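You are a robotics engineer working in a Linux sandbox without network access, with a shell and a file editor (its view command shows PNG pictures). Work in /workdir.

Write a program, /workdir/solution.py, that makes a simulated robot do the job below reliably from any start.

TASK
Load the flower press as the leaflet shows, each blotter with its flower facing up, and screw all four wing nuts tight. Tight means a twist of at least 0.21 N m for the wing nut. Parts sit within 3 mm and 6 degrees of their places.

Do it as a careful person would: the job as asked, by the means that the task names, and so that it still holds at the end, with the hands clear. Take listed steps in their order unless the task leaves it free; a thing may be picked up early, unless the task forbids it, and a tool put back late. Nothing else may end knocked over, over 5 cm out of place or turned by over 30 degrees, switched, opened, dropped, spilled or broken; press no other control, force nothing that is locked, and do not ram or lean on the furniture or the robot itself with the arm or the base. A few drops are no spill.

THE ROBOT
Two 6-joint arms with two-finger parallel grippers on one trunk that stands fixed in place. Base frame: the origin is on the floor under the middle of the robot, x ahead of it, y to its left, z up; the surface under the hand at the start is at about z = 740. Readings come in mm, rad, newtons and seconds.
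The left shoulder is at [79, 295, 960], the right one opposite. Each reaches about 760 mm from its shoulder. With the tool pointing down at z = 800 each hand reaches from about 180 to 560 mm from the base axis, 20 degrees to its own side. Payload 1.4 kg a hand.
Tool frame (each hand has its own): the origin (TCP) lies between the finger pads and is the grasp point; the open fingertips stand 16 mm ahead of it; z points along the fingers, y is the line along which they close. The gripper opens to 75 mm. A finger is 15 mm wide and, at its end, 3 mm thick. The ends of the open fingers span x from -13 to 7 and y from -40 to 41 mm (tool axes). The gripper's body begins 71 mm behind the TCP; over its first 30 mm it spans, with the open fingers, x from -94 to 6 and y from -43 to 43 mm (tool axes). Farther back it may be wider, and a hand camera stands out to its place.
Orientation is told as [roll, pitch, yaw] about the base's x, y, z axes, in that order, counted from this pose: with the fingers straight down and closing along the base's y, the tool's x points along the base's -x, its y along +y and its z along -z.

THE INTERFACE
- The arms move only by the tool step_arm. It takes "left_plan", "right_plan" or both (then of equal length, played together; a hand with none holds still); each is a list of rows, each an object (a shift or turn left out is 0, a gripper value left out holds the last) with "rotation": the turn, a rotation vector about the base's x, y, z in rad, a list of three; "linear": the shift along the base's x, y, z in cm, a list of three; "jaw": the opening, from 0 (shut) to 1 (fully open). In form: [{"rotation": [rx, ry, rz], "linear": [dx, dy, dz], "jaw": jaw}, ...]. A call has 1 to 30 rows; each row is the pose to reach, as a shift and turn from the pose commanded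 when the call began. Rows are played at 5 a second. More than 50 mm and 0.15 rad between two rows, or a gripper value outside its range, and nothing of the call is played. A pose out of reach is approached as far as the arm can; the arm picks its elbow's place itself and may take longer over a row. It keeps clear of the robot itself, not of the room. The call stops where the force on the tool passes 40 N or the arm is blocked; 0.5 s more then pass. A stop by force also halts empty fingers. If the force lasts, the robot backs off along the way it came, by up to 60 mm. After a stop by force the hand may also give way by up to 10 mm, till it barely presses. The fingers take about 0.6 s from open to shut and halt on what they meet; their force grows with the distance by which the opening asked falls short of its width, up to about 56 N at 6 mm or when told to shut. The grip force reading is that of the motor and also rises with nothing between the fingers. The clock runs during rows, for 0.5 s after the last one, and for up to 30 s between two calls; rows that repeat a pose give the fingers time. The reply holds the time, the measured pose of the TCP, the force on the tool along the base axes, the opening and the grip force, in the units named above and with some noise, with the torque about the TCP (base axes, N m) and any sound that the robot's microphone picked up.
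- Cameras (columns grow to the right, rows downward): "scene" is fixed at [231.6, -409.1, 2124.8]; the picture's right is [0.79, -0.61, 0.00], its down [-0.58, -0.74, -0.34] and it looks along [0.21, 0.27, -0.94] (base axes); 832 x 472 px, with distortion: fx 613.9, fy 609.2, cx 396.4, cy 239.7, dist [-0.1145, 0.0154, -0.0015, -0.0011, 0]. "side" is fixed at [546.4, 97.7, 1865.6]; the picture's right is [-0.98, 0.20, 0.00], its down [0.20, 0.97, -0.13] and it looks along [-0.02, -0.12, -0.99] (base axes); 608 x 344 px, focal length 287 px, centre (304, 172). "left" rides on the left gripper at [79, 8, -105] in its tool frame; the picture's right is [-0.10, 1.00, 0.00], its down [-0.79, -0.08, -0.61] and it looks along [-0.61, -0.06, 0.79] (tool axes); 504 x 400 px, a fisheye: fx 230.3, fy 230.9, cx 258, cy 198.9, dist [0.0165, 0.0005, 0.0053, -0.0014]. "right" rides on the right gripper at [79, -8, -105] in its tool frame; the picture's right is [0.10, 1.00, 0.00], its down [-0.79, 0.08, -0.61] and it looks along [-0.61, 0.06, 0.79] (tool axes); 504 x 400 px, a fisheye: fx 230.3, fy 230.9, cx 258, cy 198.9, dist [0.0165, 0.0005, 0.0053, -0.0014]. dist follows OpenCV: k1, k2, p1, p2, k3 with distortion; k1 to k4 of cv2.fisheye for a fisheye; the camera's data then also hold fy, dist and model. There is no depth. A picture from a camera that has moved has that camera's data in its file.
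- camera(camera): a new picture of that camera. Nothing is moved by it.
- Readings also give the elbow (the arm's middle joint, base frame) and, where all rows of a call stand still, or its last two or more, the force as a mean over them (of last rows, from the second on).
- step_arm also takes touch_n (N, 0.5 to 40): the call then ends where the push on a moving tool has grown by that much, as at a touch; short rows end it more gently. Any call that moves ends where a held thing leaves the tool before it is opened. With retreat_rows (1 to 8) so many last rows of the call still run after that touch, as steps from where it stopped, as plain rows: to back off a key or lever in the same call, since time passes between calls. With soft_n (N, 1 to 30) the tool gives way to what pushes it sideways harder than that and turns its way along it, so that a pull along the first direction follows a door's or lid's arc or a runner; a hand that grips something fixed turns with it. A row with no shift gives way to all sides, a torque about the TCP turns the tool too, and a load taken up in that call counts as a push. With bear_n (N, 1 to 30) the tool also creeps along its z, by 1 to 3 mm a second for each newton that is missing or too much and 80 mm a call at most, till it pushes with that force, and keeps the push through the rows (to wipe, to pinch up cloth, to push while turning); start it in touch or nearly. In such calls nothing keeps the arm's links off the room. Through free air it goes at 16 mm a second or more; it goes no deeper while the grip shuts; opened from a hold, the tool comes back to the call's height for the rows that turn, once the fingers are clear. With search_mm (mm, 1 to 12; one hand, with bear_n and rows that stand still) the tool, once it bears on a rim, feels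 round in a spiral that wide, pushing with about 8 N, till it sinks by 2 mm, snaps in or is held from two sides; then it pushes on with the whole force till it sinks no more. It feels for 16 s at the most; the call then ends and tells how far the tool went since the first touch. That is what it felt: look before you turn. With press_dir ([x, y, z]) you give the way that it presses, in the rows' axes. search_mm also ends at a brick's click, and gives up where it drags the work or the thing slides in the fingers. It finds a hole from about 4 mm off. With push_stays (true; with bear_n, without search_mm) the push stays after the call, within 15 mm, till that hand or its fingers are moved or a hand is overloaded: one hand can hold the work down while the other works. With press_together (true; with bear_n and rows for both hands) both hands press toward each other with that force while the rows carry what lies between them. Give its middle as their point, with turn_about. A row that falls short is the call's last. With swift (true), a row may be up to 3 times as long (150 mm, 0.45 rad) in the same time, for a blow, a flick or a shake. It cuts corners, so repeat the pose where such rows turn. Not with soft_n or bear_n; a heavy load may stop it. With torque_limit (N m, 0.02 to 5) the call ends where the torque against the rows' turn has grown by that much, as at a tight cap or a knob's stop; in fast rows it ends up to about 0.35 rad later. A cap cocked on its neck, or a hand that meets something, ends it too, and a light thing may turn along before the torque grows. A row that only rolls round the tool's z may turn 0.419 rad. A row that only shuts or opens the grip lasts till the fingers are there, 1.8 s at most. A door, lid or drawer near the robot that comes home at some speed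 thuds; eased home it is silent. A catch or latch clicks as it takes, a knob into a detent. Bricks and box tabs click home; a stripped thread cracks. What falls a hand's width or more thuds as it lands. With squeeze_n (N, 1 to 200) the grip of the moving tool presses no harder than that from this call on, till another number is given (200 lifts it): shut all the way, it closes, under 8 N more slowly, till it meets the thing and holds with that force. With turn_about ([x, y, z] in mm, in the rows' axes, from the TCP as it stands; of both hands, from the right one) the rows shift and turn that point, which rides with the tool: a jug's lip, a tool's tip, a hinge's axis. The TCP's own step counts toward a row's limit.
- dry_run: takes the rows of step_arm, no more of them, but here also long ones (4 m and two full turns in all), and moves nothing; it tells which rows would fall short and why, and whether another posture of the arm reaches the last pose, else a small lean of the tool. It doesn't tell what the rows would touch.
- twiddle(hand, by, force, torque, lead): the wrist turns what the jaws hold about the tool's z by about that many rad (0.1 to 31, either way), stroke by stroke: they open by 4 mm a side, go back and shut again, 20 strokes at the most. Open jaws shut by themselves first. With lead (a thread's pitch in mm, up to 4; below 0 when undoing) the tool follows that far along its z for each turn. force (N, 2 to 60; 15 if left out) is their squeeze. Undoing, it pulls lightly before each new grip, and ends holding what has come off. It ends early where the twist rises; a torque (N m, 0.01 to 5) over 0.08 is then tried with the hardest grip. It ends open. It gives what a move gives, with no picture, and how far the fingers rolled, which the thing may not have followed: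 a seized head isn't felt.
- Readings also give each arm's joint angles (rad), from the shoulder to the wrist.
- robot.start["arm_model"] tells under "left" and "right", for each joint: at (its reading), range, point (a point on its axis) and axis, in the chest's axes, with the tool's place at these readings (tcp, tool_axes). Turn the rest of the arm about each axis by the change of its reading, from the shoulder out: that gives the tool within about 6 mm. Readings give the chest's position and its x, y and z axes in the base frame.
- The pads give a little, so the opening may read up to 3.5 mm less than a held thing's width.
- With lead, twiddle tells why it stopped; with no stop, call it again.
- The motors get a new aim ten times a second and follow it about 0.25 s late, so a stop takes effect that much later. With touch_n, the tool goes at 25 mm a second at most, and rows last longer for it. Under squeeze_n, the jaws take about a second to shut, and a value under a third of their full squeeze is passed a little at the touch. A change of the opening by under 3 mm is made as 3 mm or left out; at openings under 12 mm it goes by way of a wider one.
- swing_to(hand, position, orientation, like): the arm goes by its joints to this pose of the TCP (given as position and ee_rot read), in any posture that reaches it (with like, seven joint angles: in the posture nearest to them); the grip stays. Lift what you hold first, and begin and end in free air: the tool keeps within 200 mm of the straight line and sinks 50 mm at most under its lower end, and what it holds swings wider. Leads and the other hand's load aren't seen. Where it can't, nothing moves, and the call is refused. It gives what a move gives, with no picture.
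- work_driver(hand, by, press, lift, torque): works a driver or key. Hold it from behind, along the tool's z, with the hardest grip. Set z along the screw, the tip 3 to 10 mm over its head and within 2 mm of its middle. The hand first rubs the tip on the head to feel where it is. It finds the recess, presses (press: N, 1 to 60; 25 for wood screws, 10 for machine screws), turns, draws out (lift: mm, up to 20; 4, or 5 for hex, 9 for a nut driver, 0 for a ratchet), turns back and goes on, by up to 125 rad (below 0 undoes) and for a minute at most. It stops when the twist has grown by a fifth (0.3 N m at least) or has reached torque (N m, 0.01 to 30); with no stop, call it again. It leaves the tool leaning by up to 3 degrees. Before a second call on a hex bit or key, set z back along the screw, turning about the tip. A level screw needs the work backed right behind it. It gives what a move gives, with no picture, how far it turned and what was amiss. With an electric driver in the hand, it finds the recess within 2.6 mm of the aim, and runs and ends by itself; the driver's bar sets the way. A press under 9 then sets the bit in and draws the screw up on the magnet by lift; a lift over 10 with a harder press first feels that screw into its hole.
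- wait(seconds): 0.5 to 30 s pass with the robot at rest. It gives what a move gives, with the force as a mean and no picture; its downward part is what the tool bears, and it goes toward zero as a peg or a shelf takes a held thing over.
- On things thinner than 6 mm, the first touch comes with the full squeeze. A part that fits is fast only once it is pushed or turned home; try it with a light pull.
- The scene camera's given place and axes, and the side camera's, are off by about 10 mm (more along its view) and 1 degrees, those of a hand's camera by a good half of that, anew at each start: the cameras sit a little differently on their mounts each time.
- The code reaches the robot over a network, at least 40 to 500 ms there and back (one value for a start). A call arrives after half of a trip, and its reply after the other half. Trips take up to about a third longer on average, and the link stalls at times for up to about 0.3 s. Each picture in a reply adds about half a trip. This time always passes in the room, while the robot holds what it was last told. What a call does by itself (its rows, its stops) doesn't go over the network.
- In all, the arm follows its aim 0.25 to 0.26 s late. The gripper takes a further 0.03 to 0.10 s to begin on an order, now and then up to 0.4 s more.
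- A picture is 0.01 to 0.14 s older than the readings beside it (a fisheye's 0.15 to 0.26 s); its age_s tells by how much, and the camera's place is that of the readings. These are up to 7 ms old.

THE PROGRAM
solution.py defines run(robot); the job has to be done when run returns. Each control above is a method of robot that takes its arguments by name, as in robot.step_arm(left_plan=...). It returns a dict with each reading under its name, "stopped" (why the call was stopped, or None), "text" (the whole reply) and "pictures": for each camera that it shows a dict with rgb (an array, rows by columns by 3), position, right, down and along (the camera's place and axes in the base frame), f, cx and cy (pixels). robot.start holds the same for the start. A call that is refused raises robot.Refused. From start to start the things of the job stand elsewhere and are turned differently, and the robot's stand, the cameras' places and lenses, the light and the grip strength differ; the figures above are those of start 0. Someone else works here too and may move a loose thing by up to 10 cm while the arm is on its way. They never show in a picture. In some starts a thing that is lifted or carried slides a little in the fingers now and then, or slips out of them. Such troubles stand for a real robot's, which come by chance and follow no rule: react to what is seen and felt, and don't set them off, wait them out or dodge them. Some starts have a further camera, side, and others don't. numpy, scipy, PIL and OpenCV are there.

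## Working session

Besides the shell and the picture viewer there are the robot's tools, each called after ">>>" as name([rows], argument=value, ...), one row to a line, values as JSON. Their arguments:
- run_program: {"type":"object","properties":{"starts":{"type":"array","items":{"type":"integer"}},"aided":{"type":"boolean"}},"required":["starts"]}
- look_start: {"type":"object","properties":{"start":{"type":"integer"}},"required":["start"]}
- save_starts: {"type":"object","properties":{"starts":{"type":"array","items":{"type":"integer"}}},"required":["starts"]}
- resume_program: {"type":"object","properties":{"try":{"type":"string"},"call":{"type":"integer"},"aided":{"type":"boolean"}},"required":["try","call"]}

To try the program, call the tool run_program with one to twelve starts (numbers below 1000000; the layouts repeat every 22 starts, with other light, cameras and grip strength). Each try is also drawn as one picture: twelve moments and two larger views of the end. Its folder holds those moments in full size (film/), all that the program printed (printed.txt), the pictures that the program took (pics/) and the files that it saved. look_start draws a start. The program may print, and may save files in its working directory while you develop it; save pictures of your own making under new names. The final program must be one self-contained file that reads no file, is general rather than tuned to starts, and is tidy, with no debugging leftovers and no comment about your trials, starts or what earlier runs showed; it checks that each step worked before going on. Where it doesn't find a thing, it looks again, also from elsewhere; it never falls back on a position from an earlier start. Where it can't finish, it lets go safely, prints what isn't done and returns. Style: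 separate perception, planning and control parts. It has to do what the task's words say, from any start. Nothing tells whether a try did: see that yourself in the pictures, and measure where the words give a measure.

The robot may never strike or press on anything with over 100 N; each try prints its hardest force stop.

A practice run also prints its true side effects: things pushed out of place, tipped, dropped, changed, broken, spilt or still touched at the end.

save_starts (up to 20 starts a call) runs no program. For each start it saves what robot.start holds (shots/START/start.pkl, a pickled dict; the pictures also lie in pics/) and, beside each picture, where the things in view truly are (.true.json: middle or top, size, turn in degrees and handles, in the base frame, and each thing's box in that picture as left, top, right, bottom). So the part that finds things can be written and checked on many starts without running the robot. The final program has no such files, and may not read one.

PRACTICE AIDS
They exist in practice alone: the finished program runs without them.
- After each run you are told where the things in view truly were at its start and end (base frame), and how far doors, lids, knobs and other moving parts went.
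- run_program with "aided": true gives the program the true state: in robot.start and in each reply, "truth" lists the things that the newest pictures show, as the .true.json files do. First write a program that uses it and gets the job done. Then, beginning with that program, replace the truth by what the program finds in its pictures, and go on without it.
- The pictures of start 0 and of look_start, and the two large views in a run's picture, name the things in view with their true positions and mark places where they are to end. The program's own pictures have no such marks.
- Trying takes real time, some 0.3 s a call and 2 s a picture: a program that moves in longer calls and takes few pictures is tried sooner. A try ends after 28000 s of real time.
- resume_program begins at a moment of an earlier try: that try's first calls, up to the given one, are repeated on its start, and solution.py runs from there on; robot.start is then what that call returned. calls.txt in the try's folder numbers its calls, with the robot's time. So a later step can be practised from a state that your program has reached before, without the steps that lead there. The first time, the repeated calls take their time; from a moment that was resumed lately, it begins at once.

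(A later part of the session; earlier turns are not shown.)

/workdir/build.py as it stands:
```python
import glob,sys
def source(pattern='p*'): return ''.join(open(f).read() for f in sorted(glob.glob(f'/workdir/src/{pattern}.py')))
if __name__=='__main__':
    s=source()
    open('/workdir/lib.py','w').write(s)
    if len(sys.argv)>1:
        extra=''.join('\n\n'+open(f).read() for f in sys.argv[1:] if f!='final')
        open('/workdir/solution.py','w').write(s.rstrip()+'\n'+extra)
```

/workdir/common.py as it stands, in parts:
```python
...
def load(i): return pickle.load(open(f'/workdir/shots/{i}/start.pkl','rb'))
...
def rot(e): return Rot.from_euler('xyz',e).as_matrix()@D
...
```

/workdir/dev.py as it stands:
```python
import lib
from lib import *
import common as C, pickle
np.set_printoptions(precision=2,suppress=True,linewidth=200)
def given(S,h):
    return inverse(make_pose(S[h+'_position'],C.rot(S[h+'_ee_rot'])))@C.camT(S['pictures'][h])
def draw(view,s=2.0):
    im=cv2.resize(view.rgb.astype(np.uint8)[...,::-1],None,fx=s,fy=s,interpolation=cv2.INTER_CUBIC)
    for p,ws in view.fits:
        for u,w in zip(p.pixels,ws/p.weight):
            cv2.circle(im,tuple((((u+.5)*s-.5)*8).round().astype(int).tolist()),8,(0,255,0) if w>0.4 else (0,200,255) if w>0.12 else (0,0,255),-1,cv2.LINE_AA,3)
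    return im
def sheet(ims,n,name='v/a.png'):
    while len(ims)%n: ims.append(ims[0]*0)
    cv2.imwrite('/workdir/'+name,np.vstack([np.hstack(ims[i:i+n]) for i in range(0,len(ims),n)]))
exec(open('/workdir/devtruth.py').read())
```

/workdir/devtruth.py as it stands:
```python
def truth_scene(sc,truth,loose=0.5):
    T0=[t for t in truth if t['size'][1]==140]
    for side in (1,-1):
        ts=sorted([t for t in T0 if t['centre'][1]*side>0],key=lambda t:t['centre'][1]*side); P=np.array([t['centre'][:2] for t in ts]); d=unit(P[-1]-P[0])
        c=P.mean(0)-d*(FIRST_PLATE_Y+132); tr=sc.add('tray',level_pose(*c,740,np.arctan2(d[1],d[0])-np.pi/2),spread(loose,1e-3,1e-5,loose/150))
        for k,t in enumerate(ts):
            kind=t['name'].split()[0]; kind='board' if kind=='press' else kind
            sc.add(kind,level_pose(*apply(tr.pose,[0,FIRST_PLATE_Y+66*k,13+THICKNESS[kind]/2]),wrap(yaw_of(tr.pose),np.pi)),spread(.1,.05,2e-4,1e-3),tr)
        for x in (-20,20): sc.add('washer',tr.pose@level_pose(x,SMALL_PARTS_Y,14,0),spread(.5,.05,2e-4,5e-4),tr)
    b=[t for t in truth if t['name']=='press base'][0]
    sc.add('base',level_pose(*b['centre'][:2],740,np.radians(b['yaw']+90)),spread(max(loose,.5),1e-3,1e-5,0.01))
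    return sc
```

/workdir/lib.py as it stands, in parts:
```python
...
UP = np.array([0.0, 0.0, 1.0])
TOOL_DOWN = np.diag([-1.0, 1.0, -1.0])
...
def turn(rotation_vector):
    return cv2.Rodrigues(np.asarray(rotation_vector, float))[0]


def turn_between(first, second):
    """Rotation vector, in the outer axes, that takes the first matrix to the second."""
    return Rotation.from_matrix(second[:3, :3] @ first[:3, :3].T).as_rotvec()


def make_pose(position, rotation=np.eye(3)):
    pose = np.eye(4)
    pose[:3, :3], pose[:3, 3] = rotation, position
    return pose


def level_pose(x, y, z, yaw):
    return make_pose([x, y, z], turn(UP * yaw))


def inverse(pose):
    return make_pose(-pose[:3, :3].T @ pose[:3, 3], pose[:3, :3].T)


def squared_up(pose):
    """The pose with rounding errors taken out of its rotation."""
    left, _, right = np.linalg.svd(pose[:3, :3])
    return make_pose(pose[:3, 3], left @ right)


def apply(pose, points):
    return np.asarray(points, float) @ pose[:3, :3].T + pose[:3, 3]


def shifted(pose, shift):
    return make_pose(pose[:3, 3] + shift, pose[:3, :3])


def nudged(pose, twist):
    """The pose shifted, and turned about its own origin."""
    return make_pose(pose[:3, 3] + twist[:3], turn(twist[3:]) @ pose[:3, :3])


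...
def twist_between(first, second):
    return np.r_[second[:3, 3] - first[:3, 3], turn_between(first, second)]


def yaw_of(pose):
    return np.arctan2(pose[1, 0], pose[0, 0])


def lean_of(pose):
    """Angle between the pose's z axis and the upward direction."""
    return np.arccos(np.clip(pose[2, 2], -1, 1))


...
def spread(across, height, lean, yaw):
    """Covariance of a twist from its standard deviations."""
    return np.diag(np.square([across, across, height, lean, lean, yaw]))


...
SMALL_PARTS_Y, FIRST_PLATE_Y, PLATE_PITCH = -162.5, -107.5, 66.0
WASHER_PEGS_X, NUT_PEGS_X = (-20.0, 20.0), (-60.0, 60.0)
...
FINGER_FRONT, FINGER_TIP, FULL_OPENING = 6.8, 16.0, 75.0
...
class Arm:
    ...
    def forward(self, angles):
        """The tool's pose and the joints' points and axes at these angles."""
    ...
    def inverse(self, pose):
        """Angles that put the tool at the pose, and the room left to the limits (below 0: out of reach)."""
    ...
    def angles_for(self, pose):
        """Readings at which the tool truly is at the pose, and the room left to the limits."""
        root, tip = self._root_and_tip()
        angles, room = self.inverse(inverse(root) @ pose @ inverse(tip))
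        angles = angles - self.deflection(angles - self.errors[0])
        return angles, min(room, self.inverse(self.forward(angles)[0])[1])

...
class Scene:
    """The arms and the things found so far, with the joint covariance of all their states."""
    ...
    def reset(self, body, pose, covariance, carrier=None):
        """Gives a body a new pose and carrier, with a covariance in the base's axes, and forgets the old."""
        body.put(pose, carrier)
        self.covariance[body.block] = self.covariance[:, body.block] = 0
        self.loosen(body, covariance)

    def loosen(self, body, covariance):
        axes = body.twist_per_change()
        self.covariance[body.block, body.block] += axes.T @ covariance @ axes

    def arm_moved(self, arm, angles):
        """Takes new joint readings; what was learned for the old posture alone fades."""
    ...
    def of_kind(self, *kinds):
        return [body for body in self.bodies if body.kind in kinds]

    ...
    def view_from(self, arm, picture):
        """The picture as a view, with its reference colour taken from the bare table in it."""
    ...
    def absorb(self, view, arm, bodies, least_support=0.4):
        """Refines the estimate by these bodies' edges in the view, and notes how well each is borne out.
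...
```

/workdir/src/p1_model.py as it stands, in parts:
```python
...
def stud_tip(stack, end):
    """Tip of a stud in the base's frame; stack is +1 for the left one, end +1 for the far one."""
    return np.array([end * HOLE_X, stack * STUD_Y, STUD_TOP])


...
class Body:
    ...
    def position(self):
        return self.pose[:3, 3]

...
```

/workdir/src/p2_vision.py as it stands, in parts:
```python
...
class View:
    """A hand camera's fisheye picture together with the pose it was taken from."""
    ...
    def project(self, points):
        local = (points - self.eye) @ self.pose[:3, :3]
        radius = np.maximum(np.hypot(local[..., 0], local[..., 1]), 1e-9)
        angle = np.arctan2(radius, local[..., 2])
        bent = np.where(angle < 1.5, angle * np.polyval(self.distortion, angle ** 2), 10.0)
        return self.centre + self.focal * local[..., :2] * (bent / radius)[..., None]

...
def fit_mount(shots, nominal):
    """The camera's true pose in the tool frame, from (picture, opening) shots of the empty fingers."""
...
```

View /workdir/start0/pics/000_scene.png

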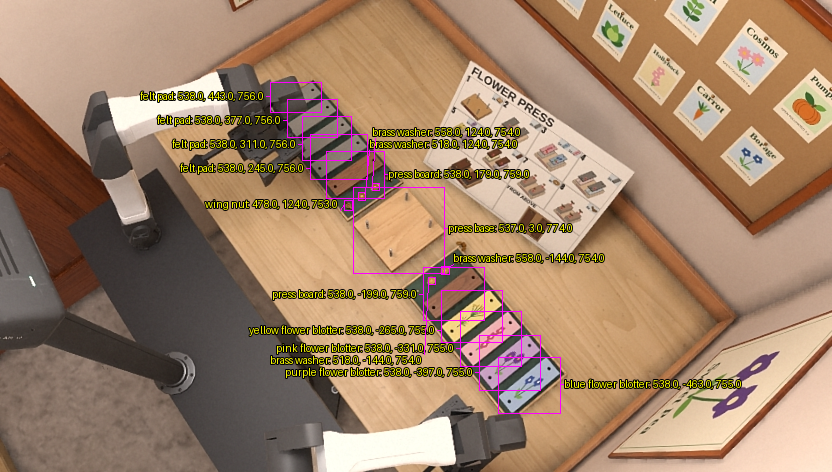

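```bash
cd /workdir && ls runs runs/005_start6 runs/005_start6/pics | head -60; cat shots/6/pics/000_scene.true.json | head -c 3000; python -c "
import pickle
S,log=pickle.load(open('runs/005_start6/log.pkl','rb'))
print(S['text'][:3000]); print(log[3]['r']['text'])
print(S['truth'][:3])
"
```

```text
runs:
003_start11
004_start0
005_start0
005_start6
005_start8
006_start6
006_start8

runs/005_start6:
calls.txt
film
film.png
log.pkl
pics
printed.txt
solution.py

runs/005_start6/pics:
000_left.json
000_left.png
000_right.json
000_right.png
000_scene.json
000_scene.png
000_side.json
000_side.png
002_left.json
002_left.png
005_left.json
005_left.png
007_left.json
007_left.png
009_left.json
009_left.png
012_left.json
012_left.png
014_left.json
014_left.png
016_left.json
016_left.png
018_left.json
018_left.png
021_left.json
021_left.png
023_left.json
023_left.png
025_left.json
025_left.png
028_left.json
028_left.png
030_left.json
030_left.png
032_left.json
032_left.png
035_left.json
035_left.png
037_left.json
037_left.png
039_left.json
{"time_s": 0.0, "things": [{"name": "press base", "centre": [551.0, -10.0, 774.0], "size": [150.0, 160.0, 68.0], "yaw": -95.0, "tilt": 0, "foot_top_z": [740.0, 808.0], "box": [289, 159, 395, 263]}, {"name": "felt pad", "centre": [545.0, 445.0, 756.0], "size": [46.0, 140.0, 6.0], "yaw": -88.0, "tilt": 0, "foot_top_z": [753.0, 759.0], "box": [143, 331, 206, 399]}, {"name": "pink flower blotter", "centre": [538.0, -331.0, 755.0], "size": [46.0, 140.0, 4.0], "yaw": -90.0, "tilt": 0, "foot_top_z": [753.0, 757.0], "box": [427, 84, 489, 143]}, {"name": "felt pad", "centre": [547.0, 379.0, 756.0], "size": [46.0, 140.0, 6.0], "yaw": -88.0, "tilt": 0, "foot_top_z": [753.0, 759.0], "box": [167, 308, 231, 376]}, {"name": "yellow flower blotter", "centre":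 [538.0, -265.0, 755.0], "size": [46.0, 140.0, 4.0], "yaw": -90.0, "tilt": 0, "foot_top_z": [753.0, 757.0], "box": [405, 103, 467, 163]}, {"name": "press board", "centre": [553.0, 181.0, 759.0], "size": [46.0, 140.0, 12.0], "yaw": -88.0, "tilt": 0, "foot_top_z": [753.0, 765.0], "box": [238, 240, 303, 305]}, {"name": "felt pad", "centre": [549.0, 313.0, 756.0], "size": [46.0, 140.0, 6.0], "yaw": -88.0, "tilt": 0, "foot_top_z": [753.0, 759.0], "box": [190, 286, 255, 352]}, {"name": "blue flower blotter", "centre": [538.0, -463.0, 755.0], "size": [46.0, 140.0, 4.0], "yaw": -90.0, "tilt": 0, "foot_top_z": [753.0, 757.0], "box": [471, 46, 531, 103]}, {"name": "felt pad", "centre": [551.0, 247.0, 756.0], "size": [46.0, 140.0, 6.0], "yaw": -88.0, "tilt": 0, "foot_top_z": [753.0, 759.0], "box": [214, 262, 278, 328]}, {"name": "purple flower blotter", "centre": [538.0, -397.0, 755.0], "size": [46.0, 140.0, 4.0], "yaw": -90.0, "tilt": 0, "foot_top_z": [753.0, 757.0], "box": [449, 65, 511, 123]}, {"name": "press board", "centre": [538.0, -199.0, 759.0], "size": [46.0, 140.0, 12.0], "yaw": -90.0, "tilt": 0, "foot_top_z": [753.0, 765.0], "box": [382, 122, 445, 184]}, {"name": "brass washer", "centre": [534.0, 125.0, 754.0], "size": [18.0, 18.0, 2.0], "yaw": -88.0, "tilt": 0, "foot_top_z": [753.0, 755.0], "box": [293, 255, 302, 265]}, {"name": "brass washer", "centre": [574.0, 126.0, 754.0], "size": [18.0, 18.0, 2.0], "yaw": -88.0, "tilt": 0, "foot_top_z": [753.0, 755.0], "box": [279, 242, 288, 251]}, {"name": "brass washer", "centre": [518.0, -144.0, 754.0], "size": [18.0, 18.0, 2.0], "yaw": -90.0, "tilt": 0, "foot_top_z": [753.0, 755.0], "box": [395, 173, 405, 182]}, {"name": "brass washer", "centre": [558.0, -144.0, 754.0], "size": [18.0, 18.0, 2.0], "yaw": -90.0, "tilt": 0, "foot_top_z":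 [753.0, 755.0], "box": [382, 160, 392, 169]}, {"name": "wing nut", "centre": [494.0, 124.0, 753.0], "size": [32.0, 13.0, 16.0], "yaw": -88.0, "tilt": 0, "foot_top_z": [745.0, 761.0], "box": [305, 268, 317, 280]}]}clock: 0.0
left_position: [251.2, 475.6, 962.4]
left_ee_rot: [0.014, 0.0, 0.002]
left_force: [-0.3, -0.8, 0.6]
left_torque: [0.02, 0.03, -0.01]
left_width: 75.1
left_grasp_force: 0.0
left_joint angles: [-0.635, 0.077, 0.0, 1.815, 1.241, 1.581, -0.634]
left_elbow: [93.2, 324.1, 1222.9]
right_position: [270.8, -448.8, 1005.4]
right_ee_rot: [-0.012, -0.001, -0.002]
right_force: [0.6, 0.4, -0.2]
right_torque: [-0.01, 0.03, 0.0]
right_width: 75.1
right_grasp_force: 0.0
right_joint angles: [-0.524, 0.084, 0.0, 1.637, 1.414, 1.581, -0.52]
right_elbow: [97.0, -321.0, 1222.8]
chest position: [0.0, -0.1, 960.0]
chest axes: [[1.0, 0.0, 0.0], [0.0, 1.0, 0.0], [0.0, 0.0, 1.0]]
clock: 10.0
left_position: [474.1, 364.3, 897.9]
left_ee_rot: [-0.007, -0.258, 0.187]
left_force: [-7.6, -0.9, -2.0]
left_torque: [0.0, 0.02, 0.07]
left_width: 19.1
left_grasp_force: 0.0
left_joint angles: [-0.157, 0.524, 0.0, 1.475, 0.883, 1.573, 0.028]
left_elbow: [210.2, 324.1, 1188.8]
right_position: [270.7, -449.0, 1005.4]
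right_ee_rot: [-0.012, -0.001, -0.004]
right_force: [0.2, 0.4, 0.3]
right_torque: [-0.02, 0.03, 0.01]
right_width: 75.1
right_grasp_force: 0.0
right_joint angles: [-0.524, 0.084, 0.0, 1.637, 1.414, 1.581, -0.52]
right_elbow: [97.0, -321.0, 1222.8]
left joints allow a turn about the tool's z of: [2.094, -2.094]
chest position: [0.0, -0.1, 960.0]
chest axes: [[1.0, 0.0, 0.0], [0.0, 1.0, 0.0], [0.0, 0.0, 1.0]]
[{'name': 'press base', 'centre': [551.0, -10.0, 774.0], 'size': [150.0, 160.0, 68.0], 'yaw': -95.0, 'tilt': 0, 'foot_top_z': [740.0, 808.0]}, {'name': 'felt pad', 'centre': [545.0, 445.0, 756.0], 'size': [46.0, 140.0, 6.0], 'yaw': -88.0, 'tilt': 0, 'foot_top_z': [753.0, 759.0]}, {'name': 'pink flower blotter', 'centre': [538.0, -331.0, 755.0], 'size': [46.0, 140.0, 4.0], 'yaw': -90.0, 'tilt': 0, 'foot_top_z': [753.0, 757.0]}]
```

```bash
cd /workdir && cat > src/p5_control.py <<'EOF'
# ======================================================================================
# Control: one hand's moves, grips and looks
# ======================================================================================

class Hand:
    """Drives one arm by the poses its tool is truly to have, and feeds the scene with its readings and pictures."""

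    ROWS_PER_CALL = 30

    def __init__(self, robot, scene, name):
        self.robot, self.scene, self.name, self.arm = robot, scene, name, scene.arms[name]
        self.side = 1 if name == "left" else -1
        self.take_in(robot.start)
        picture = robot.start["pictures"][name]
        camera = make_pose(picture["position"], np.array([picture["right"], picture["down"], picture["along"]]).T)
        self.arm.mount = squared_up(inverse(self.reading) @ camera)

    @property
    def pose(self):
        return self.arm.pose

    def take_in(self, reply):
        rotation = Rotation.from_euler("xyz", reply[self.name + "_ee_rot"]).as_matrix() @ TOOL_DOWN
        self.reading = make_pose(reply[self.name + "_position"], rotation)
        self.force = np.array(reply[self.name + "_force"])
        self.stopped = reply.get("stopped")
        self.arm.opening = reply[self.name + "_width"]
        self.scene.arm_moved(self.arm, self.arm.inverse(self.reading)[0])

    def play(self, twists, opening=None, **options):
        """Plays rows, given as twists from the pose last commanded; False if they were cut short."""
        done = np.zeros(6)
        for first in range(0, len(twists), self.ROWS_PER_CALL):
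            part = twists[first:first + self.ROWS_PER_CALL]
            rows = [{"linear": ((twist[:3] - done[:3]) / 10).tolist(),
                     "rotation": turn_between(turn(done[3:]), turn(twist[3:])).tolist()} for twist in part]
            if opening is not None:
                rows[0]["jaw"] = float(np.clip(opening / FULL_OPENING, 0, 1))
            self.take_in(self.robot.step_arm(**{self.name + "_plan": rows}, **options))
            if self.stopped:
                return False
            done = part[-1]
        return True

    def twist_to(self, pose):
        return twist_between(self.reading, self.arm.forward(self.arm.angles_for(pose)[0])[0])

    def move(self, *poses, speed=30.0, hold=1, **options):
        """Moves straight from pose to pose, at so many mm a row."""
        twists = [np.zeros(6)]
        for pose in poses:
            start, end = twists[-1], self.twist_to(pose)
            rows = max(np.linalg.norm((end - start)[:3]) / speed, np.linalg.norm((end - start)[3:]) / 0.13, 1)
            twists += list(np.linspace(start, end, int(np.ceil(rows)) + 1)[1:])
        return self.play(twists[1:] + twists[-1:] * hold, **options)

    def set_opening(self, opening, **options):
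        return self.play([np.zeros(6)] * 2, opening, **options)

    def picture(self):
        return self.robot.camera(camera=self.name)["pictures"][self.name]

    def look(self, bodies=None):
        self.view = self.scene.view_from(self.arm, self.picture())
        return self.scene.absorb(self.view, self.arm, self.scene.bodies if bodies is None else bodies)

    def calibrate_camera(self):
        shots = []
        for opening in (34.0, 46.0, 60.0, FULL_OPENING):
            self.set_opening(opening)
            shots.append((self.picture(), self.arm.opening))
        self.arm.mount, support = fit_mount(shots, self.arm.mount)
        return support


EOF
cat > rig.py <<'EOF'
"""dev rig: logging robot wrapper, checkpoints"""
import sys, pickle, time, os
sys.path.insert(0,'/workdir')
from dev import *
class Rec:
    def __init__(self,robot,verbose=False):
        self.r=robot; self.start=robot.start; self.Refused=robot.Refused; self.n=0; self.log=[]; self.verbose=verbose; self.last=robot.start
    def __getattr__(self,k):
        f=getattr(self.r,k)
        def g(**kw):
            rep=f(**kw); self.n+=1
            if k!='camera' and k!='dry_run': self.last=rep
            else: self.lastpic=rep
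            self.log.append((self.n,k,kw,{a:b for a,b in rep.items() if a!='pictures'}))
            extra=[l for l in rep['text'].split('\n') if not l.startswith(('left','right','chest','clock'))]
            if k!='camera' and (extra or rep.get('stopped')): print('   #',self.n,k,rep.get('stopped'),extra)
            return rep
        return g
def save(name,R,*state):
    hs=[x for x in state if isinstance(x,Hand)]
    for h in hs: h.robot=None; h.view=None
    pickle.dump((R.n,state),open(name+'.pkl','wb'))
    for h in hs: h.robot=R
    print('checkpoint',name,'call',R.n)
def restore(path,robot):
    n,state=pickle.load(open('/workdir/runs/'+path+'.pkl','rb')); R=Rec(robot); R.n=n
    for h in state:
        if isinstance(h,Hand): h.robot=R; h.take_in(robot.start)
    return (R,)+state
def tool(p,yaw=0,tilt=0,bearing=None):
    """tool down, yawed, then leaned outward along bearing"""
    b=yaw if bearing is None else bearing
    return make_pose(p,turn(np.array([np.sin(b),-np.cos(b),0])*tilt)@turn(UP*yaw)@TOOL_DOWN)
def lean_for(h,p,yaw=0,margin=0.06):
    b=np.arctan2(*(np.array(p)-h.arm.points[0])[1::-1])
    for t in np.arange(0,0.8,0.02):
        if h.arm.angles_for(tool(p,yaw,t,b))[1]>margin: return tool(p,yaw,t,b)
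    raise Exception('unreachable %s'%p)
def boot(robot):
    R=Rec(robot); sc=truth_scene(Scene(R.start),R.start['truth'],3)
    L,Rt=Hand(R,sc,'left'),Hand(R,sc,'right')
    for h in (L,Rt):
        h.move(tool([460,250*h.side,900],0,0.25)); print('mount support',h.calibrate_camera()); print(h.look())
        h.move(tool([420,330*h.side,880],0.4*h.side,0.1)); print(h.look())
        h.move(tool([420,130*h.side,880],-0.2*h.side,0.1)); print(h.look())
        h.move(tool([330,330*h.side,900],0,0)); print(h.look())
    return R,sc,L,Rt
shots=[]
def snap(h,tag=''):
    ok=h.look(); im=draw(h.view,2.0); cv2.putText(im,f'{h.robot.n} {tag}',(8,24),0,0.8,(255,255,255),2); cv2.imwrite(f'snap_{h.robot.n:04d}.png',im)
    shots.append((h.robot.n,tag,h.robot.lastpic['pictures'][h.name],h.view.pose,h.pose,h.arm.opening,[(b.kind,b.pose) for b in h.scene.bodies],h.robot.lastpic.get('truth')))
    return ok
def dump(R): pickle.dump((shots,R.log),open('log.pkl','wb'))
EOF
cat > solution.py <<'EOF'
import sys; sys.path.insert(0,'/workdir')
from rig import *
def run(robot):
    R,sc,L,Rt=boot(robot)
    save('boot',R,sc,L,Rt)
    base=sc.of_kind('base')[0]; tr=sc.of_kind('tray')[0]
    try:
        nut=min((apply(tr.pose,[x,SMALL_PARTS_Y,13]) for x in NUT_PEGS_X),key=lambda p:p[0])
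        for yaw,dz,dx in ((0,32,0),(-0.8,32,0),(-1.57,32,0),(0.8,32,0),(0,32,40),(0,32,-40)):
            L.move(lean_for(L,nut+[dx,0,dz],yaw)); snap(L,'nut')
        L.move(shifted(L.pose,[0,0,70]))
        tip=apply(base.pose,stud_tip(1,-1))
        for yaw,d in ((0,(0,0,25)),(0,(-40,0,-15)),(0,(-80,0,-20))):
            L.move(lean_for(L,tip+d,yaw)); snap(L,'stud')
        L.move(lean_for(L,tip+[-20,0,30],0),opening=30); snap(L)
        g=lean_for(L,tip+[0,0,-20],yaw_of(base.pose))
        L.move(shifted(g,[0,0,45])); snap(L); L.move(shifted(g,[0,0,45])); L.move(g,speed=15);  L.move(g); snap(L,'around')
        L.set_opening(0); print(L.arm.opening,R.last['left_grasp_force']); snap(L,'pinched')
        save('pinched',R,sc,L,Rt)
        p0=L.pose; b0=base.pose; ax=b0[:3,0]
        sc.reset(base,base.pose,spread(1,1,.01,.02),L.arm)
        for d in (10,30,60,100,150,190):
            L.move(shifted(p0,-ax*d),speed=10); print(d,L.force,L.pose[:3,3]-p0[:3,3],L.stopped)
            sc.loosen(base,spread(1,1,.01,.03)); print(snap(L,'drag'),base.position,np.degrees(yaw_of(base.pose)),np.degrees(lean_of(base.pose)),[t for t in R.lastpic['truth'] if t['name']=='press base'])
            if L.stopped: break
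        L.set_opening(30); sc.reset(base,level_pose(*base.position[:2],740,yaw_of(base.pose)),spread(2,1e-3,1e-5,0.02))
        L.move(shifted(L.pose,[0,0,70])); snap(L)
        save('dragged',R,sc,L,Rt)
    finally: dump(R)
EOF
python build.py
```

```text
(no output)
```

>>> run_program(starts=[6], aided=true)

```text
start 6: the program ran to its end; ended at 77 s after 76 calls; force stops 0; side effects: none; picture: runs/007_start6/film.png
truly, at the start (base frame, mm): press base middle [551.0, -10.0, 774.0], turned -95.0 degrees; felt pad middle [545.0, 445.0, 756.0], turned -88.0 degrees; pink flower blotter middle [538.0, -331.0, 755.0], turned -90.0 degrees; felt pad middle [547.0, 379.0, 756.0], turned -88.0 degrees; yellow flower blotter middle [538.0, -265.0, 755.0], turned -90.0 degrees; press board middle [553.0, 181.0, 759.0], turned -88.0 degrees; felt pad middle [549.0, 313.0, 756.0], turned -88.0 degrees; blue flower blotter middle [538.0, -463.0, 755.0], turned -90.0 degrees; felt pad middle [551.0, 247.0, 756.0], turned -88.0 degrees; purple flower blotter middle [538.0, -397.0, 755.0], turned -90.0 degrees; press board middle [538.0, -199.0, 759.0], turned -90.0 degrees; brass washer middle [534.0, 125.0, 754.0], turned -88.0 degrees; brass washer middle [574.0, 126.0, 754.0], turned -88.0 degrees; brass washer middle [518.0, -144.0, 754.0], turned -90.0 degrees; brass washer middle [558.0, -144.0, 754.0], turned -90.0 degrees; wing nut middle [494.0, 124.0, 753.0], turned -88.0 degrees
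truly, at the end (base frame, mm): press base middle [339.0, -13.0, 774.0], turned -116.0 degrees; felt pad middle [545.0, 445.0, 756.0], turned -88.0 degrees; pink flower blotter middle [538.0, -332.0, 755.0], turned -90.0 degrees; felt pad middle [547.0, 379.0, 756.0], turned -88.0 degrees; yellow flower blotter middle [538.0, -266.0, 755.0], turned -90.0 degrees; press board middle [530.0, 173.0, 759.0], turned -96.0 degrees; felt pad middle [549.0, 313.0, 756.0], turned -88.0 degrees; blue flower blotter middle [538.0, -464.0, 755.0], turned -90.0 degrees; felt pad middle [551.0, 247.0, 756.0], turned -88.0 degrees; purple flower blotter middle [538.0, -398.0, 755.0], turned -90.0 degrees; press board middle [538.0, -200.0, 759.0], turned -90.0 degrees; brass washer middle [534.0, 125.0, 754.0], turned -88.0 degrees; brass washer middle [574.0, 126.0, 754.0], turned -88.0 degrees; brass washer middle [518.0, -145.0, 754.0], turned -90.0 degrees; brass washer middle [558.0, -145.0, 754.0], turned -90.0 degrees; wing nut middle [494.0, 124.0, 753.0], turned -88.0 degrees
mount support 0.6323979740362558
True
True
True
True
mount support 0.5868300561388755
True
True
True
True
checkpoint boot call 32
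4.9 51.4
checkpoint pinched call 61
10 [ 5.8 -2.8 -0.6] [-1.73  0.08  0.34] None
True [549.64 -10.58 744.72] -5.467615187049669 2.8584696821352322 [{'name': 'press base', 'centre': [549.0, -9.0, 777.0], 'size': [150.0, 160.0, 68.0], 'yaw': -96.0, 'tilt': 3, 'foot_top_z': [740.0, 815.0]}]
30 [ 3.3 -1.6  0.9] [-23.8    7.05  -0.85] None
True [526.51  -2.8  741.49] -6.313866858346163 0.7402187859803204 [{'name': 'press base', 'centre': [521.0, -8.0, 775.0], 'size': [150.0, 160.0, 68.0], 'yaw': -102.0, 'tilt': 1, 'foot_top_z': [740.0, 810.0]}]
60 [ 4.4 -1.2 -0.6] [-60.73   8.47  -0.39] None
True [487.68  -2.13 740.62] -7.793647523218785 1.1524015878591436 [{'name': 'press base', 'centre': [477.0, -11.0, 775.0], 'size': [150.0, 160.0, 68.0], 'yaw': -109.0, 'tilt': 1, 'foot_top_z': [740.0, 811.0]}]
100 [ 4.  -0.9 -0.4] [-101.3     8.92   -0.21] None
True [447.13  -2.23 741.79] -7.343407632142491 2.4344014270579954 [{'name': 'press base', 'centre': [433.0, -14.0, 777.0], 'size': [150.0, 160.0, 68.0], 'yaw': -112.0, 'tilt': 2, 'foot_top_z': [740.0, 814.0]}]
150 [ 1.6 -0.2  0.4] [-151.99    9.63    0.03] None
True [395.64  -2.5  742.07] -7.01513082808502 2.73626988103319 [{'name': 'press base', 'centre': [379.0, -15.0, 777.0], 'size': [150.0, 160.0, 68.0], 'yaw': -115.0, 'tilt': 3, 'foot_top_z': [740.0, 814.0]}]
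190 [ 3.6 -1.4 -0.2] [-190.03   13.2     0.24] None
False [357.91   0.38 742.89] -7.002288955203174 2.872966180935418 [{'name': 'press base', 'centre': [340.0, -12.0, 777.0], 'size': [150.0, 160.0, 68.0], 'yaw': -116.0, 'tilt': 3, 'foot_top_z': [740.0, 815.0]}]
checkpoint dragged call 76
```

View /workdir/runs/007_start6/film.png

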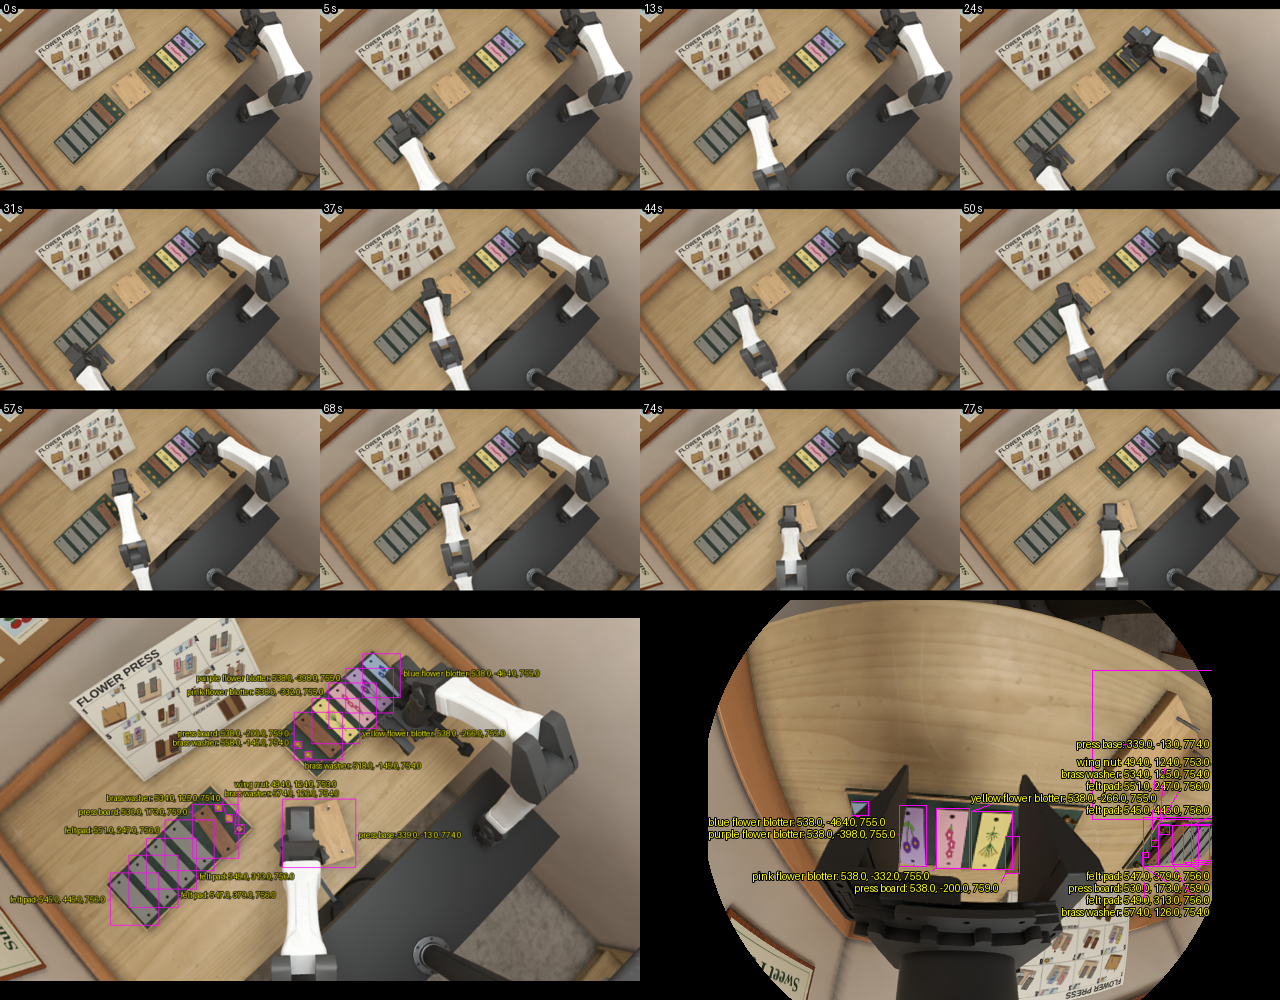

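```bash
cd /workdir && cat > c1.py <<'EOF'
from dev import *
shots,log=pickle.load(open('runs/007_start6/log.pkl','rb'))
ims=[]
for n,tag,pic,vp,tp,op,bodies,truth in shots:
    v=View(pic,vp); tr=[p for k,p in bodies if k=='tray'][0]; b=[p for k,p in bodies if k=='base'][0]
    if tag=='nut': P=apply(tr,[-60,SMALL_PARTS_Y,13])
    elif tag=='stud': P=apply(b,stud_tip(1,-1)-[0,0,8])
    else: continue
    u=v.project(P); im=cv2.getRectSubPix(pic['rgb'][...,::-1].copy(),(90,90),tuple(u.tolist())); ims.append(cv2.resize(im,None,fx=5,fy=5,interpolation=cv2.INTER_CUBIC))
    print(n,tag,tp[:3,3],np.degrees(np.arccos(-tp[2,2])),np.linalg.norm(P-v.eye))
sheet(ims,3)
EOF
python c1.py
```

```text
34 nut [496.94 125.12 788.01] 0.18527055406498294 158.74014789445673
36 nut [490.87 127.18 781.46] 0.9277081459831427 156.54914990780878
38 nut [493.07 127.6  783.26] 0.2567736635741109 157.1718937753718
40 nut [492.27 121.26 786.25] 0.6014139710853957 160.63064966231698
42 nut [537.36 130.02 790.44] 8.539812387129363 139.04837295945413
44 nut [455.41 126.4  780.25] 0.4715937811258577 176.57141443013825
47 stud [498.52  36.74 839.89] 10.893405436810795 159.69384059292736
49 stud [457.55  36.48 794.09] 0.3405727500611114 154.35325404729932
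51 stud [416.3   39.47 782.16] 0.8569750370485322 181.2796296403168
```

View /workdir/v/a.png

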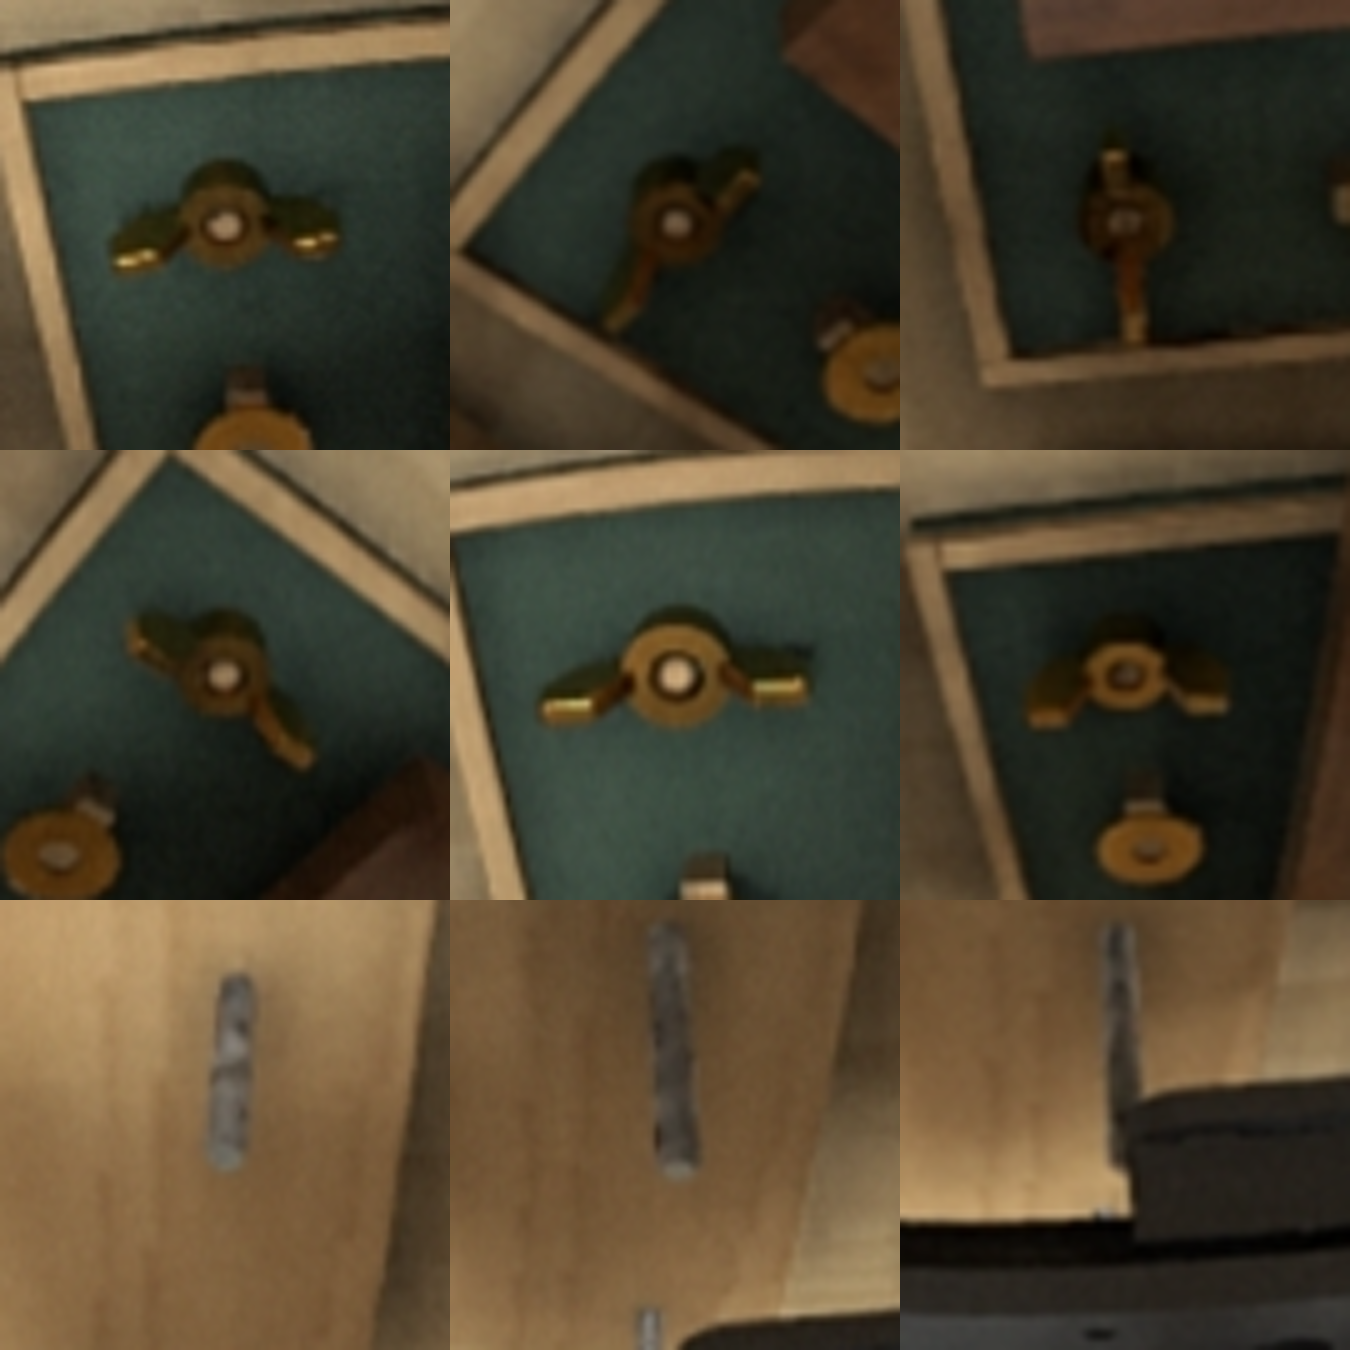

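```bash
cd /workdir && cat > c2.py <<'EOF'
from dev import *
import sys
shots,log=pickle.load(open('runs/007_start6/log.pkl','rb'))
for n,k,kw,rep in log:
    t=[(t['centre'],t['yaw'],t['tilt']) for t in rep.get('truth',[]) if t['name']=='press board' and t['centre'][1]>0]
    print(n,k,rep.get('clock'),rep.get('left_position'),t) if n<50 else 0
EOF
python c2.py
```

```text
1 step_arm 3.0 [460.0, 249.1, 900.9] [([553.0, 181.0, 759.0], -88.0, 0)]
2 step_arm 4.2 [461.9, 249.5, 900.8] [([553.0, 181.0, 759.0], -88.0, 0)]
3 camera None None [([553.0, 181.0, 759.0], -88.0, 0)]
4 step_arm 5.5 [461.9, 249.6, 900.7] [([553.0, 181.0, 759.0], -88.0, 0)]
5 camera None None [([553.0, 181.0, 759.0], -88.0, 0)]
6 step_arm 6.8 [461.9, 249.7, 900.7] [([553.0, 181.0, 759.0], -88.0, 0)]
7 camera None None [([553.0, 181.0, 759.0], -88.0, 0)]
8 step_arm 8.1 [461.3, 249.4, 900.2] [([553.0, 181.0, 759.0], -88.0, 0)]
9 camera None None [([553.0, 181.0, 759.0], -88.0, 0)]
10 camera None None [([553.0, 181.0, 759.0], -88.0, 0)]
11 step_arm 10.3 [424.2, 330.1, 880.9] [([553.0, 181.0, 759.0], -88.0, 0)]
12 camera None None [([553.0, 181.0, 759.0], -88.0, 0)]
13 step_arm 12.8 [418.1, 128.5, 875.2] [([553.0, 181.0, 759.0], -88.0, 0)]
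14 camera None None [([553.0, 181.0, 759.0], -88.0, 0)]
15 step_arm 15.5 [331.0, 327.4, 896.5] [([553.0, 181.0, 759.0], -88.0, 0)]
16 camera None None [([553.0, 181.0, 759.0], -88.0, 0)]
17 step_arm 18.5 [331.0, 327.4, 896.5] [([553.0, 181.0, 759.0], -88.0, 0)]
18 step_arm 19.9 [331.1, 327.4, 896.5] [([553.0, 181.0, 759.0], -88.0, 0)]
19 camera None None [([553.0, 181.0, 759.0], -88.0, 0)]
20 step_arm 21.2 [331.1, 327.4, 896.5] [([553.0, 181.0, 759.0], -88.0, 0)]
21 camera None None [([553.0, 181.0, 759.0], -88.0, 0)]
22 step_arm 22.5 [331.1, 327.4, 896.5] [([553.0, 181.0, 759.0], -88.0, 0)]
23 camera None None [([553.0, 181.0, 759.0], -88.0, 0)]
24 step_arm 23.8 [331.1, 327.4, 896.5] [([553.0, 181.0, 759.0], -88.0, 0)]
25 camera None None [([553.0, 181.0, 759.0], -88.0, 0)]
26 camera None None [([553.0, 181.0, 759.0], -88.0, 0)]
27 step_arm 25.9 [331.1, 327.3, 896.5] [([553.0, 181.0, 759.0], -88.0, 0)]
28 camera None None [([553.0, 181.0, 759.0], -88.0, 0)]
29 step_arm 28.4 [331.0, 327.5, 896.5] [([553.0, 181.0, 759.0], -88.0, 0)]
30 camera None None [([553.0, 181.0, 759.0], -88.0, 0)]
31 step_arm 31.1 [331.1, 327.4, 896.5] [([553.0, 181.0, 759.0], -88.0, 0)]
32 camera None None [([553.0, 181.0, 759.0], -88.0, 0)]
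33 step_arm 34.4 [496.0, 124.1, 787.1] [([553.0, 181.0, 759.0], -88.0, 0)]
34 camera None None [([553.0, 181.0, 759.0], -88.0, 0)]
35 step_arm 36.9 [490.5, 126.3, 780.3] [([553.0, 180.0, 760.0], -88.0, 7)]
36 camera None None [([553.0, 180.0, 760.0], -88.0, 7)]
37 step_arm 39.4 [493.3, 126.1, 781.7] [([554.0, 180.0, 759.0], -87.0, 0)]
38 camera None None [([554.0, 180.0, 759.0], -87.0, 0)]
39 step_arm 44.2 [492.3, 122.0, 785.4] [([554.0, 180.0, 759.0], -87.0, 0)]
40 camera None None [([554.0, 180.0, 759.0], -87.0, 0)]
41 step_arm 46.7 [537.0, 128.8, 789.3] [([554.0, 180.0, 759.0], -87.0, 0)]
42 camera None None [([554.0, 180.0, 759.0], -87.0, 0)]
43 step_arm 48.4 [454.1, 124.8, 779.9] [([530.0, 173.0, 760.0], -97.0, 3)]
44 camera None None [([530.0, 173.0, 760.0], -97.0, 3)]
45 step_arm 50.1 [452.8, 123.6, 847.9] [([530.0, 173.0, 759.0], -96.0, 0)]
46 step_arm 51.7 [498.3, 36.5, 838.8] [([530.0, 173.0, 759.0], -96.0, 0)]
47 camera None None [([530.0, 173.0, 759.0], -96.0, 0)]
48 step_arm 53.5 [455.4, 36.3, 793.5] [([530.0, 173.0, 759.0], -96.0, 0)]
49 camera None None [([530.0, 173.0, 759.0], -96.0, 0)]
```

```bash
cd /workdir && cat > c3.py <<'EOF'
from dev import *
import sys
def torques(A,angles):
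    tool, points, axes = A.forward(angles)
    middles = np.array([points[0], points[1:3].mean(0), points[2:4].mean(0), points[4], points[5], points[5] + 50 * tool[:3, 2]])
    levers = np.triu(np.ones((6, 6)))[..., None] * (middles[None] - points[:, None])
    return (np.cross(np.einsum("jlk,l->jk", levers, A.LINK_WEIGHTS), -UP) * axes).sum(1) / 1000
shots,log=pickle.load(open('runs/007_start6/log.pkl','rb'))
S=C.load(6); sc=Scene(S)
for h in ('left','right'):
    A=sc.arms[h]; rd=lambda r: make_pose(r[h+'_position'],C.rot(r[h+'_ee_rot']))
    cmd=rd(S); q0=A.inverse(cmd)[0]
    for n,k,kw,rep in log:
        if h+'_plan' not in kw or n>60: continue
        row=kw[h+'_plan'][-1]; cmd=nudged(cmd,np.r_[np.array(row['linear'])*10,row['rotation']]); q=A.inverse(rd(rep))[0]; qc=A.inverse(cmd)[0]
        print(h,n,'dq',((q-q0)*1000).round().astype(int),'lag',((qc-q)*1000).round(1),'cart',cmd[:3,3]-rd(rep)[:3,3],'tau',torques(A,q)[1:4]); q0=q
EOF
python c3.py; python - <<'EOF'
import pickle
S,log=pickle.load(open('/workdir/runs/005_start6/log.pkl','rb')); print(log[0].keys())
EOF
```

```text
left 1 dq [ 758  389 -266 -367    9  748] lag [ 1.2 12.7 -9.9  0.1  8.5  5.3] cart [ 2.23  0.42 -2.26] tau [8.7  5.16 0.56]
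left 2 dq [  0   9 -14   7   5   6] lag [ 1.3  3.3  3.9 -6.8  3.3 -0.6] cart [ 0.33  0.02 -2.16] tau [8.77 5.16 0.56]
left 4 dq [0 0 0 0 0 0] lag [ 1.5  3.2  3.5 -6.4  3.3 -0.3] cart [ 0.33 -0.08 -2.06] tau [8.77 5.16 0.56]
left 6 dq [0 0 0 0 0 0] lag [ 1.7  3.3  3.4 -6.4  3.4 -0.1] cart [ 0.33 -0.18 -2.06] tau [8.77 5.16 0.56]
left 8 dq [ 1 -1  3 -1  0  1] lag [ 0.9  4.1  0.3 -5.1  3.3 -1. ] cart [ 0.93  0.12 -1.56] tau [8.76 5.15 0.56]
left 11 dq [-234   12   63   85  -15  158] lag [ 3.7  3.5 13.  -6.1  0.8  4.2] cart [-2.68 -1.7  -4.2 ] tau [8.5  4.81 0.3 ]
left 13 dq [ 531  137 -190   61  -16  -61] lag [ 0.4  7.5 -9.2 10.3  1.1 -2.5] cart [-0.33  0.28 -0.56] tau [9.47 4.86 0.29]
left 15 dq [-516 -387  488    0  -14 -321] lag [-2.2  0.8 -3.3 10.  -0.7 -4.3] cart [-1.44  0.53  0.89] tau [6.41 4.57 0.12]
left 33 dq [  438   947 -1140   187   -13   435] lag [ -1.4 -10.5  28.6 -11.4  -0.3   0.1] cart [-2.89  1.67 -1.65] tau [12.09  4.78  0.13]
left 35 dq [  67  -12   50  -22    3 -721] lag [  1.7 -16.   24.9 -16.2   3.6  -6.4] cart [-0.14  0.13  1.36] tau [12.    4.73  0.11]
left 37 dq [  46 -147  275 -148   -4 -739] lag [ 3.1 -3.7 -3.   2.8  0.5 -1.1] cart [ 0.39 -1.68  2.4 ] tau [11.37  4.62  0.14]
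left 39 dq [-159   26  -53   43    3 2206] lag [-1.  -5.7 -0.4  0.2  0.8  1.8] cart [1.28 0.18 2.6 ] tau [11.48  4.63  0.11]
left 41 dq [   9  134 -297    2   -7 -767] lag [  4.7  14.1 -15.3   5.9  -0.8  -1.4] cart [-0.57 -2.38 -3.08] tau [12.35  5.04  0.38]
left 43 dq [  63 -196  440  -85    1   42] lag [ 8.6 -5.6  5.5 -1.9  2.1  9.2] cart [-1.71 -3.32  1.11] tau [11.11  4.52  0.12]
left 45 dq [   3  -80 -127  213    0    3] lag [ 4.5 -8.5  1.7 -0.3  2.   5.1] cart [-0.14 -1.87  3.11] tau [10.97  4.75  0.11]
left 46 dq [ 116  184 -326  -63   -5  123] lag [ 3.4 -1.5 13.6 -9.1  3.7  6.1] cart [-1.44 -0.79 -2.77] tau [12.14  5.14  0.45]
left 48 dq [42 87 23 77  8 46] lag [-0.3  8.5 -0.9 -0.   1.3 -1.9] cart [-0.82  0.98 -3.69] tau [12.09  4.8   0.14]
left 50 dq [  38 -167  375 -190   -3   28] lag [  1.3 -10.6  13.5  -7.3   3.7   5.1] cart [-0.58  0.22  1.38] tau [11.25  4.56  0.11]
left 52 dq [ -60   88 -424  215    2  -48] lag [ -1.9  -8.8  26.9 -17.7  -2.4  -2.8] cart [-0.69  1.11 -2.44] tau [12.03  5.    0.31]
left 54 dq [ -18  112 -176   29   -6 -103] lag [ -1.9 -23.2  46.7 -22.2  -1.9  -3.1] cart [-1.53  1.72 -0.16] tau [12.43  5.04  0.37]
left 56 dq [ 0 -8 21 -5  0  0] lag [ -2.5 -25.3  33.8 -15.2  -1.8  -4. ] cart [-0.11  1.33  4.02] tau [12.4   5.04  0.35]
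left 57 dq [  -1   -8  152 -160   -1    0] lag [ -1.6 -14.7  36.2 -21.9  -0.6  -3.8] cart [-1.25  1.62 -1.79] tau [12.4   5.06  0.38]
left 58 dq [  0  -4  57 -41   1  -1] lag [ -0.5  -1.6 -16.   11.4  -0.4  -3.1] cart [ 1.78 -0.59  4.74] tau [12.34  5.01  0.36]
left 60 dq [  0   2 -12  13   4   1] lag [-0.4 -3.4 -3.7 -1.9 -4.7 -4. ] cart [ 1.58 -1.29  2.64] tau [12.35  5.01  0.35]
right 17 dq [ 646  389  -92 -540   18  638] lag [ 0.2  5.5 -5.  -0.3  1.2  3.5] cart [ 1.25  0.17 -0.77] tau [8.75 5.15 0.56]
right 18 dq [ 0  3 -4 -1  0  7] lag [ 0.3  2.7 -1.1  0.5  1.3 -3.2] cart [ 0.05 -0.23 -0.77] tau [8.77 5.15 0.56]
right 20 dq [1 0 0 0 0 1] lag [-0.5  2.6 -0.9  0.4  1.1 -3.9] cart [ 0.05 -0.53 -0.77] tau [8.77 5.15 0.56]
right 22 dq [-1  0  0  0  0 -1] lag [ 0.1  2.3 -0.5  0.3  1.2 -3.4] cart [-0.05 -0.33 -0.77] tau [8.77 5.15 0.56]
right 24 dq [ 0  0  1 -1 -2  0] lag [ 0.4  2.4 -1.   1.   3.3 -3. ] cart [-0.05 -0.53 -0.67] tau [8.77 5.15 0.56]
right 27 dq [-228    8   72   90   20  256] lag [-1.7  6.   0.8  4.2 -1.3  2.2] cart [-1.74 -0.11 -2.12] tau [8.47 4.79 0.29]
right 29 dq [ 527  135 -202   74  -15  -56] lag [ -1.6  11.  -16.5   9.2  -1.7  -6.7] cart [ 1.77  0.1  -0.24] tau [9.44 4.85 0.28]
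right 31 dq [-515 -376  479   -3  -13 -327] lag [ 0.  -2.4 -1.2  3.8  0.1 -0.2] cart [-0.37  0.02  1.04] tau [6.47 4.56 0.11]
dict_keys(['h', 'cmd', 'r', 'pic'])
```

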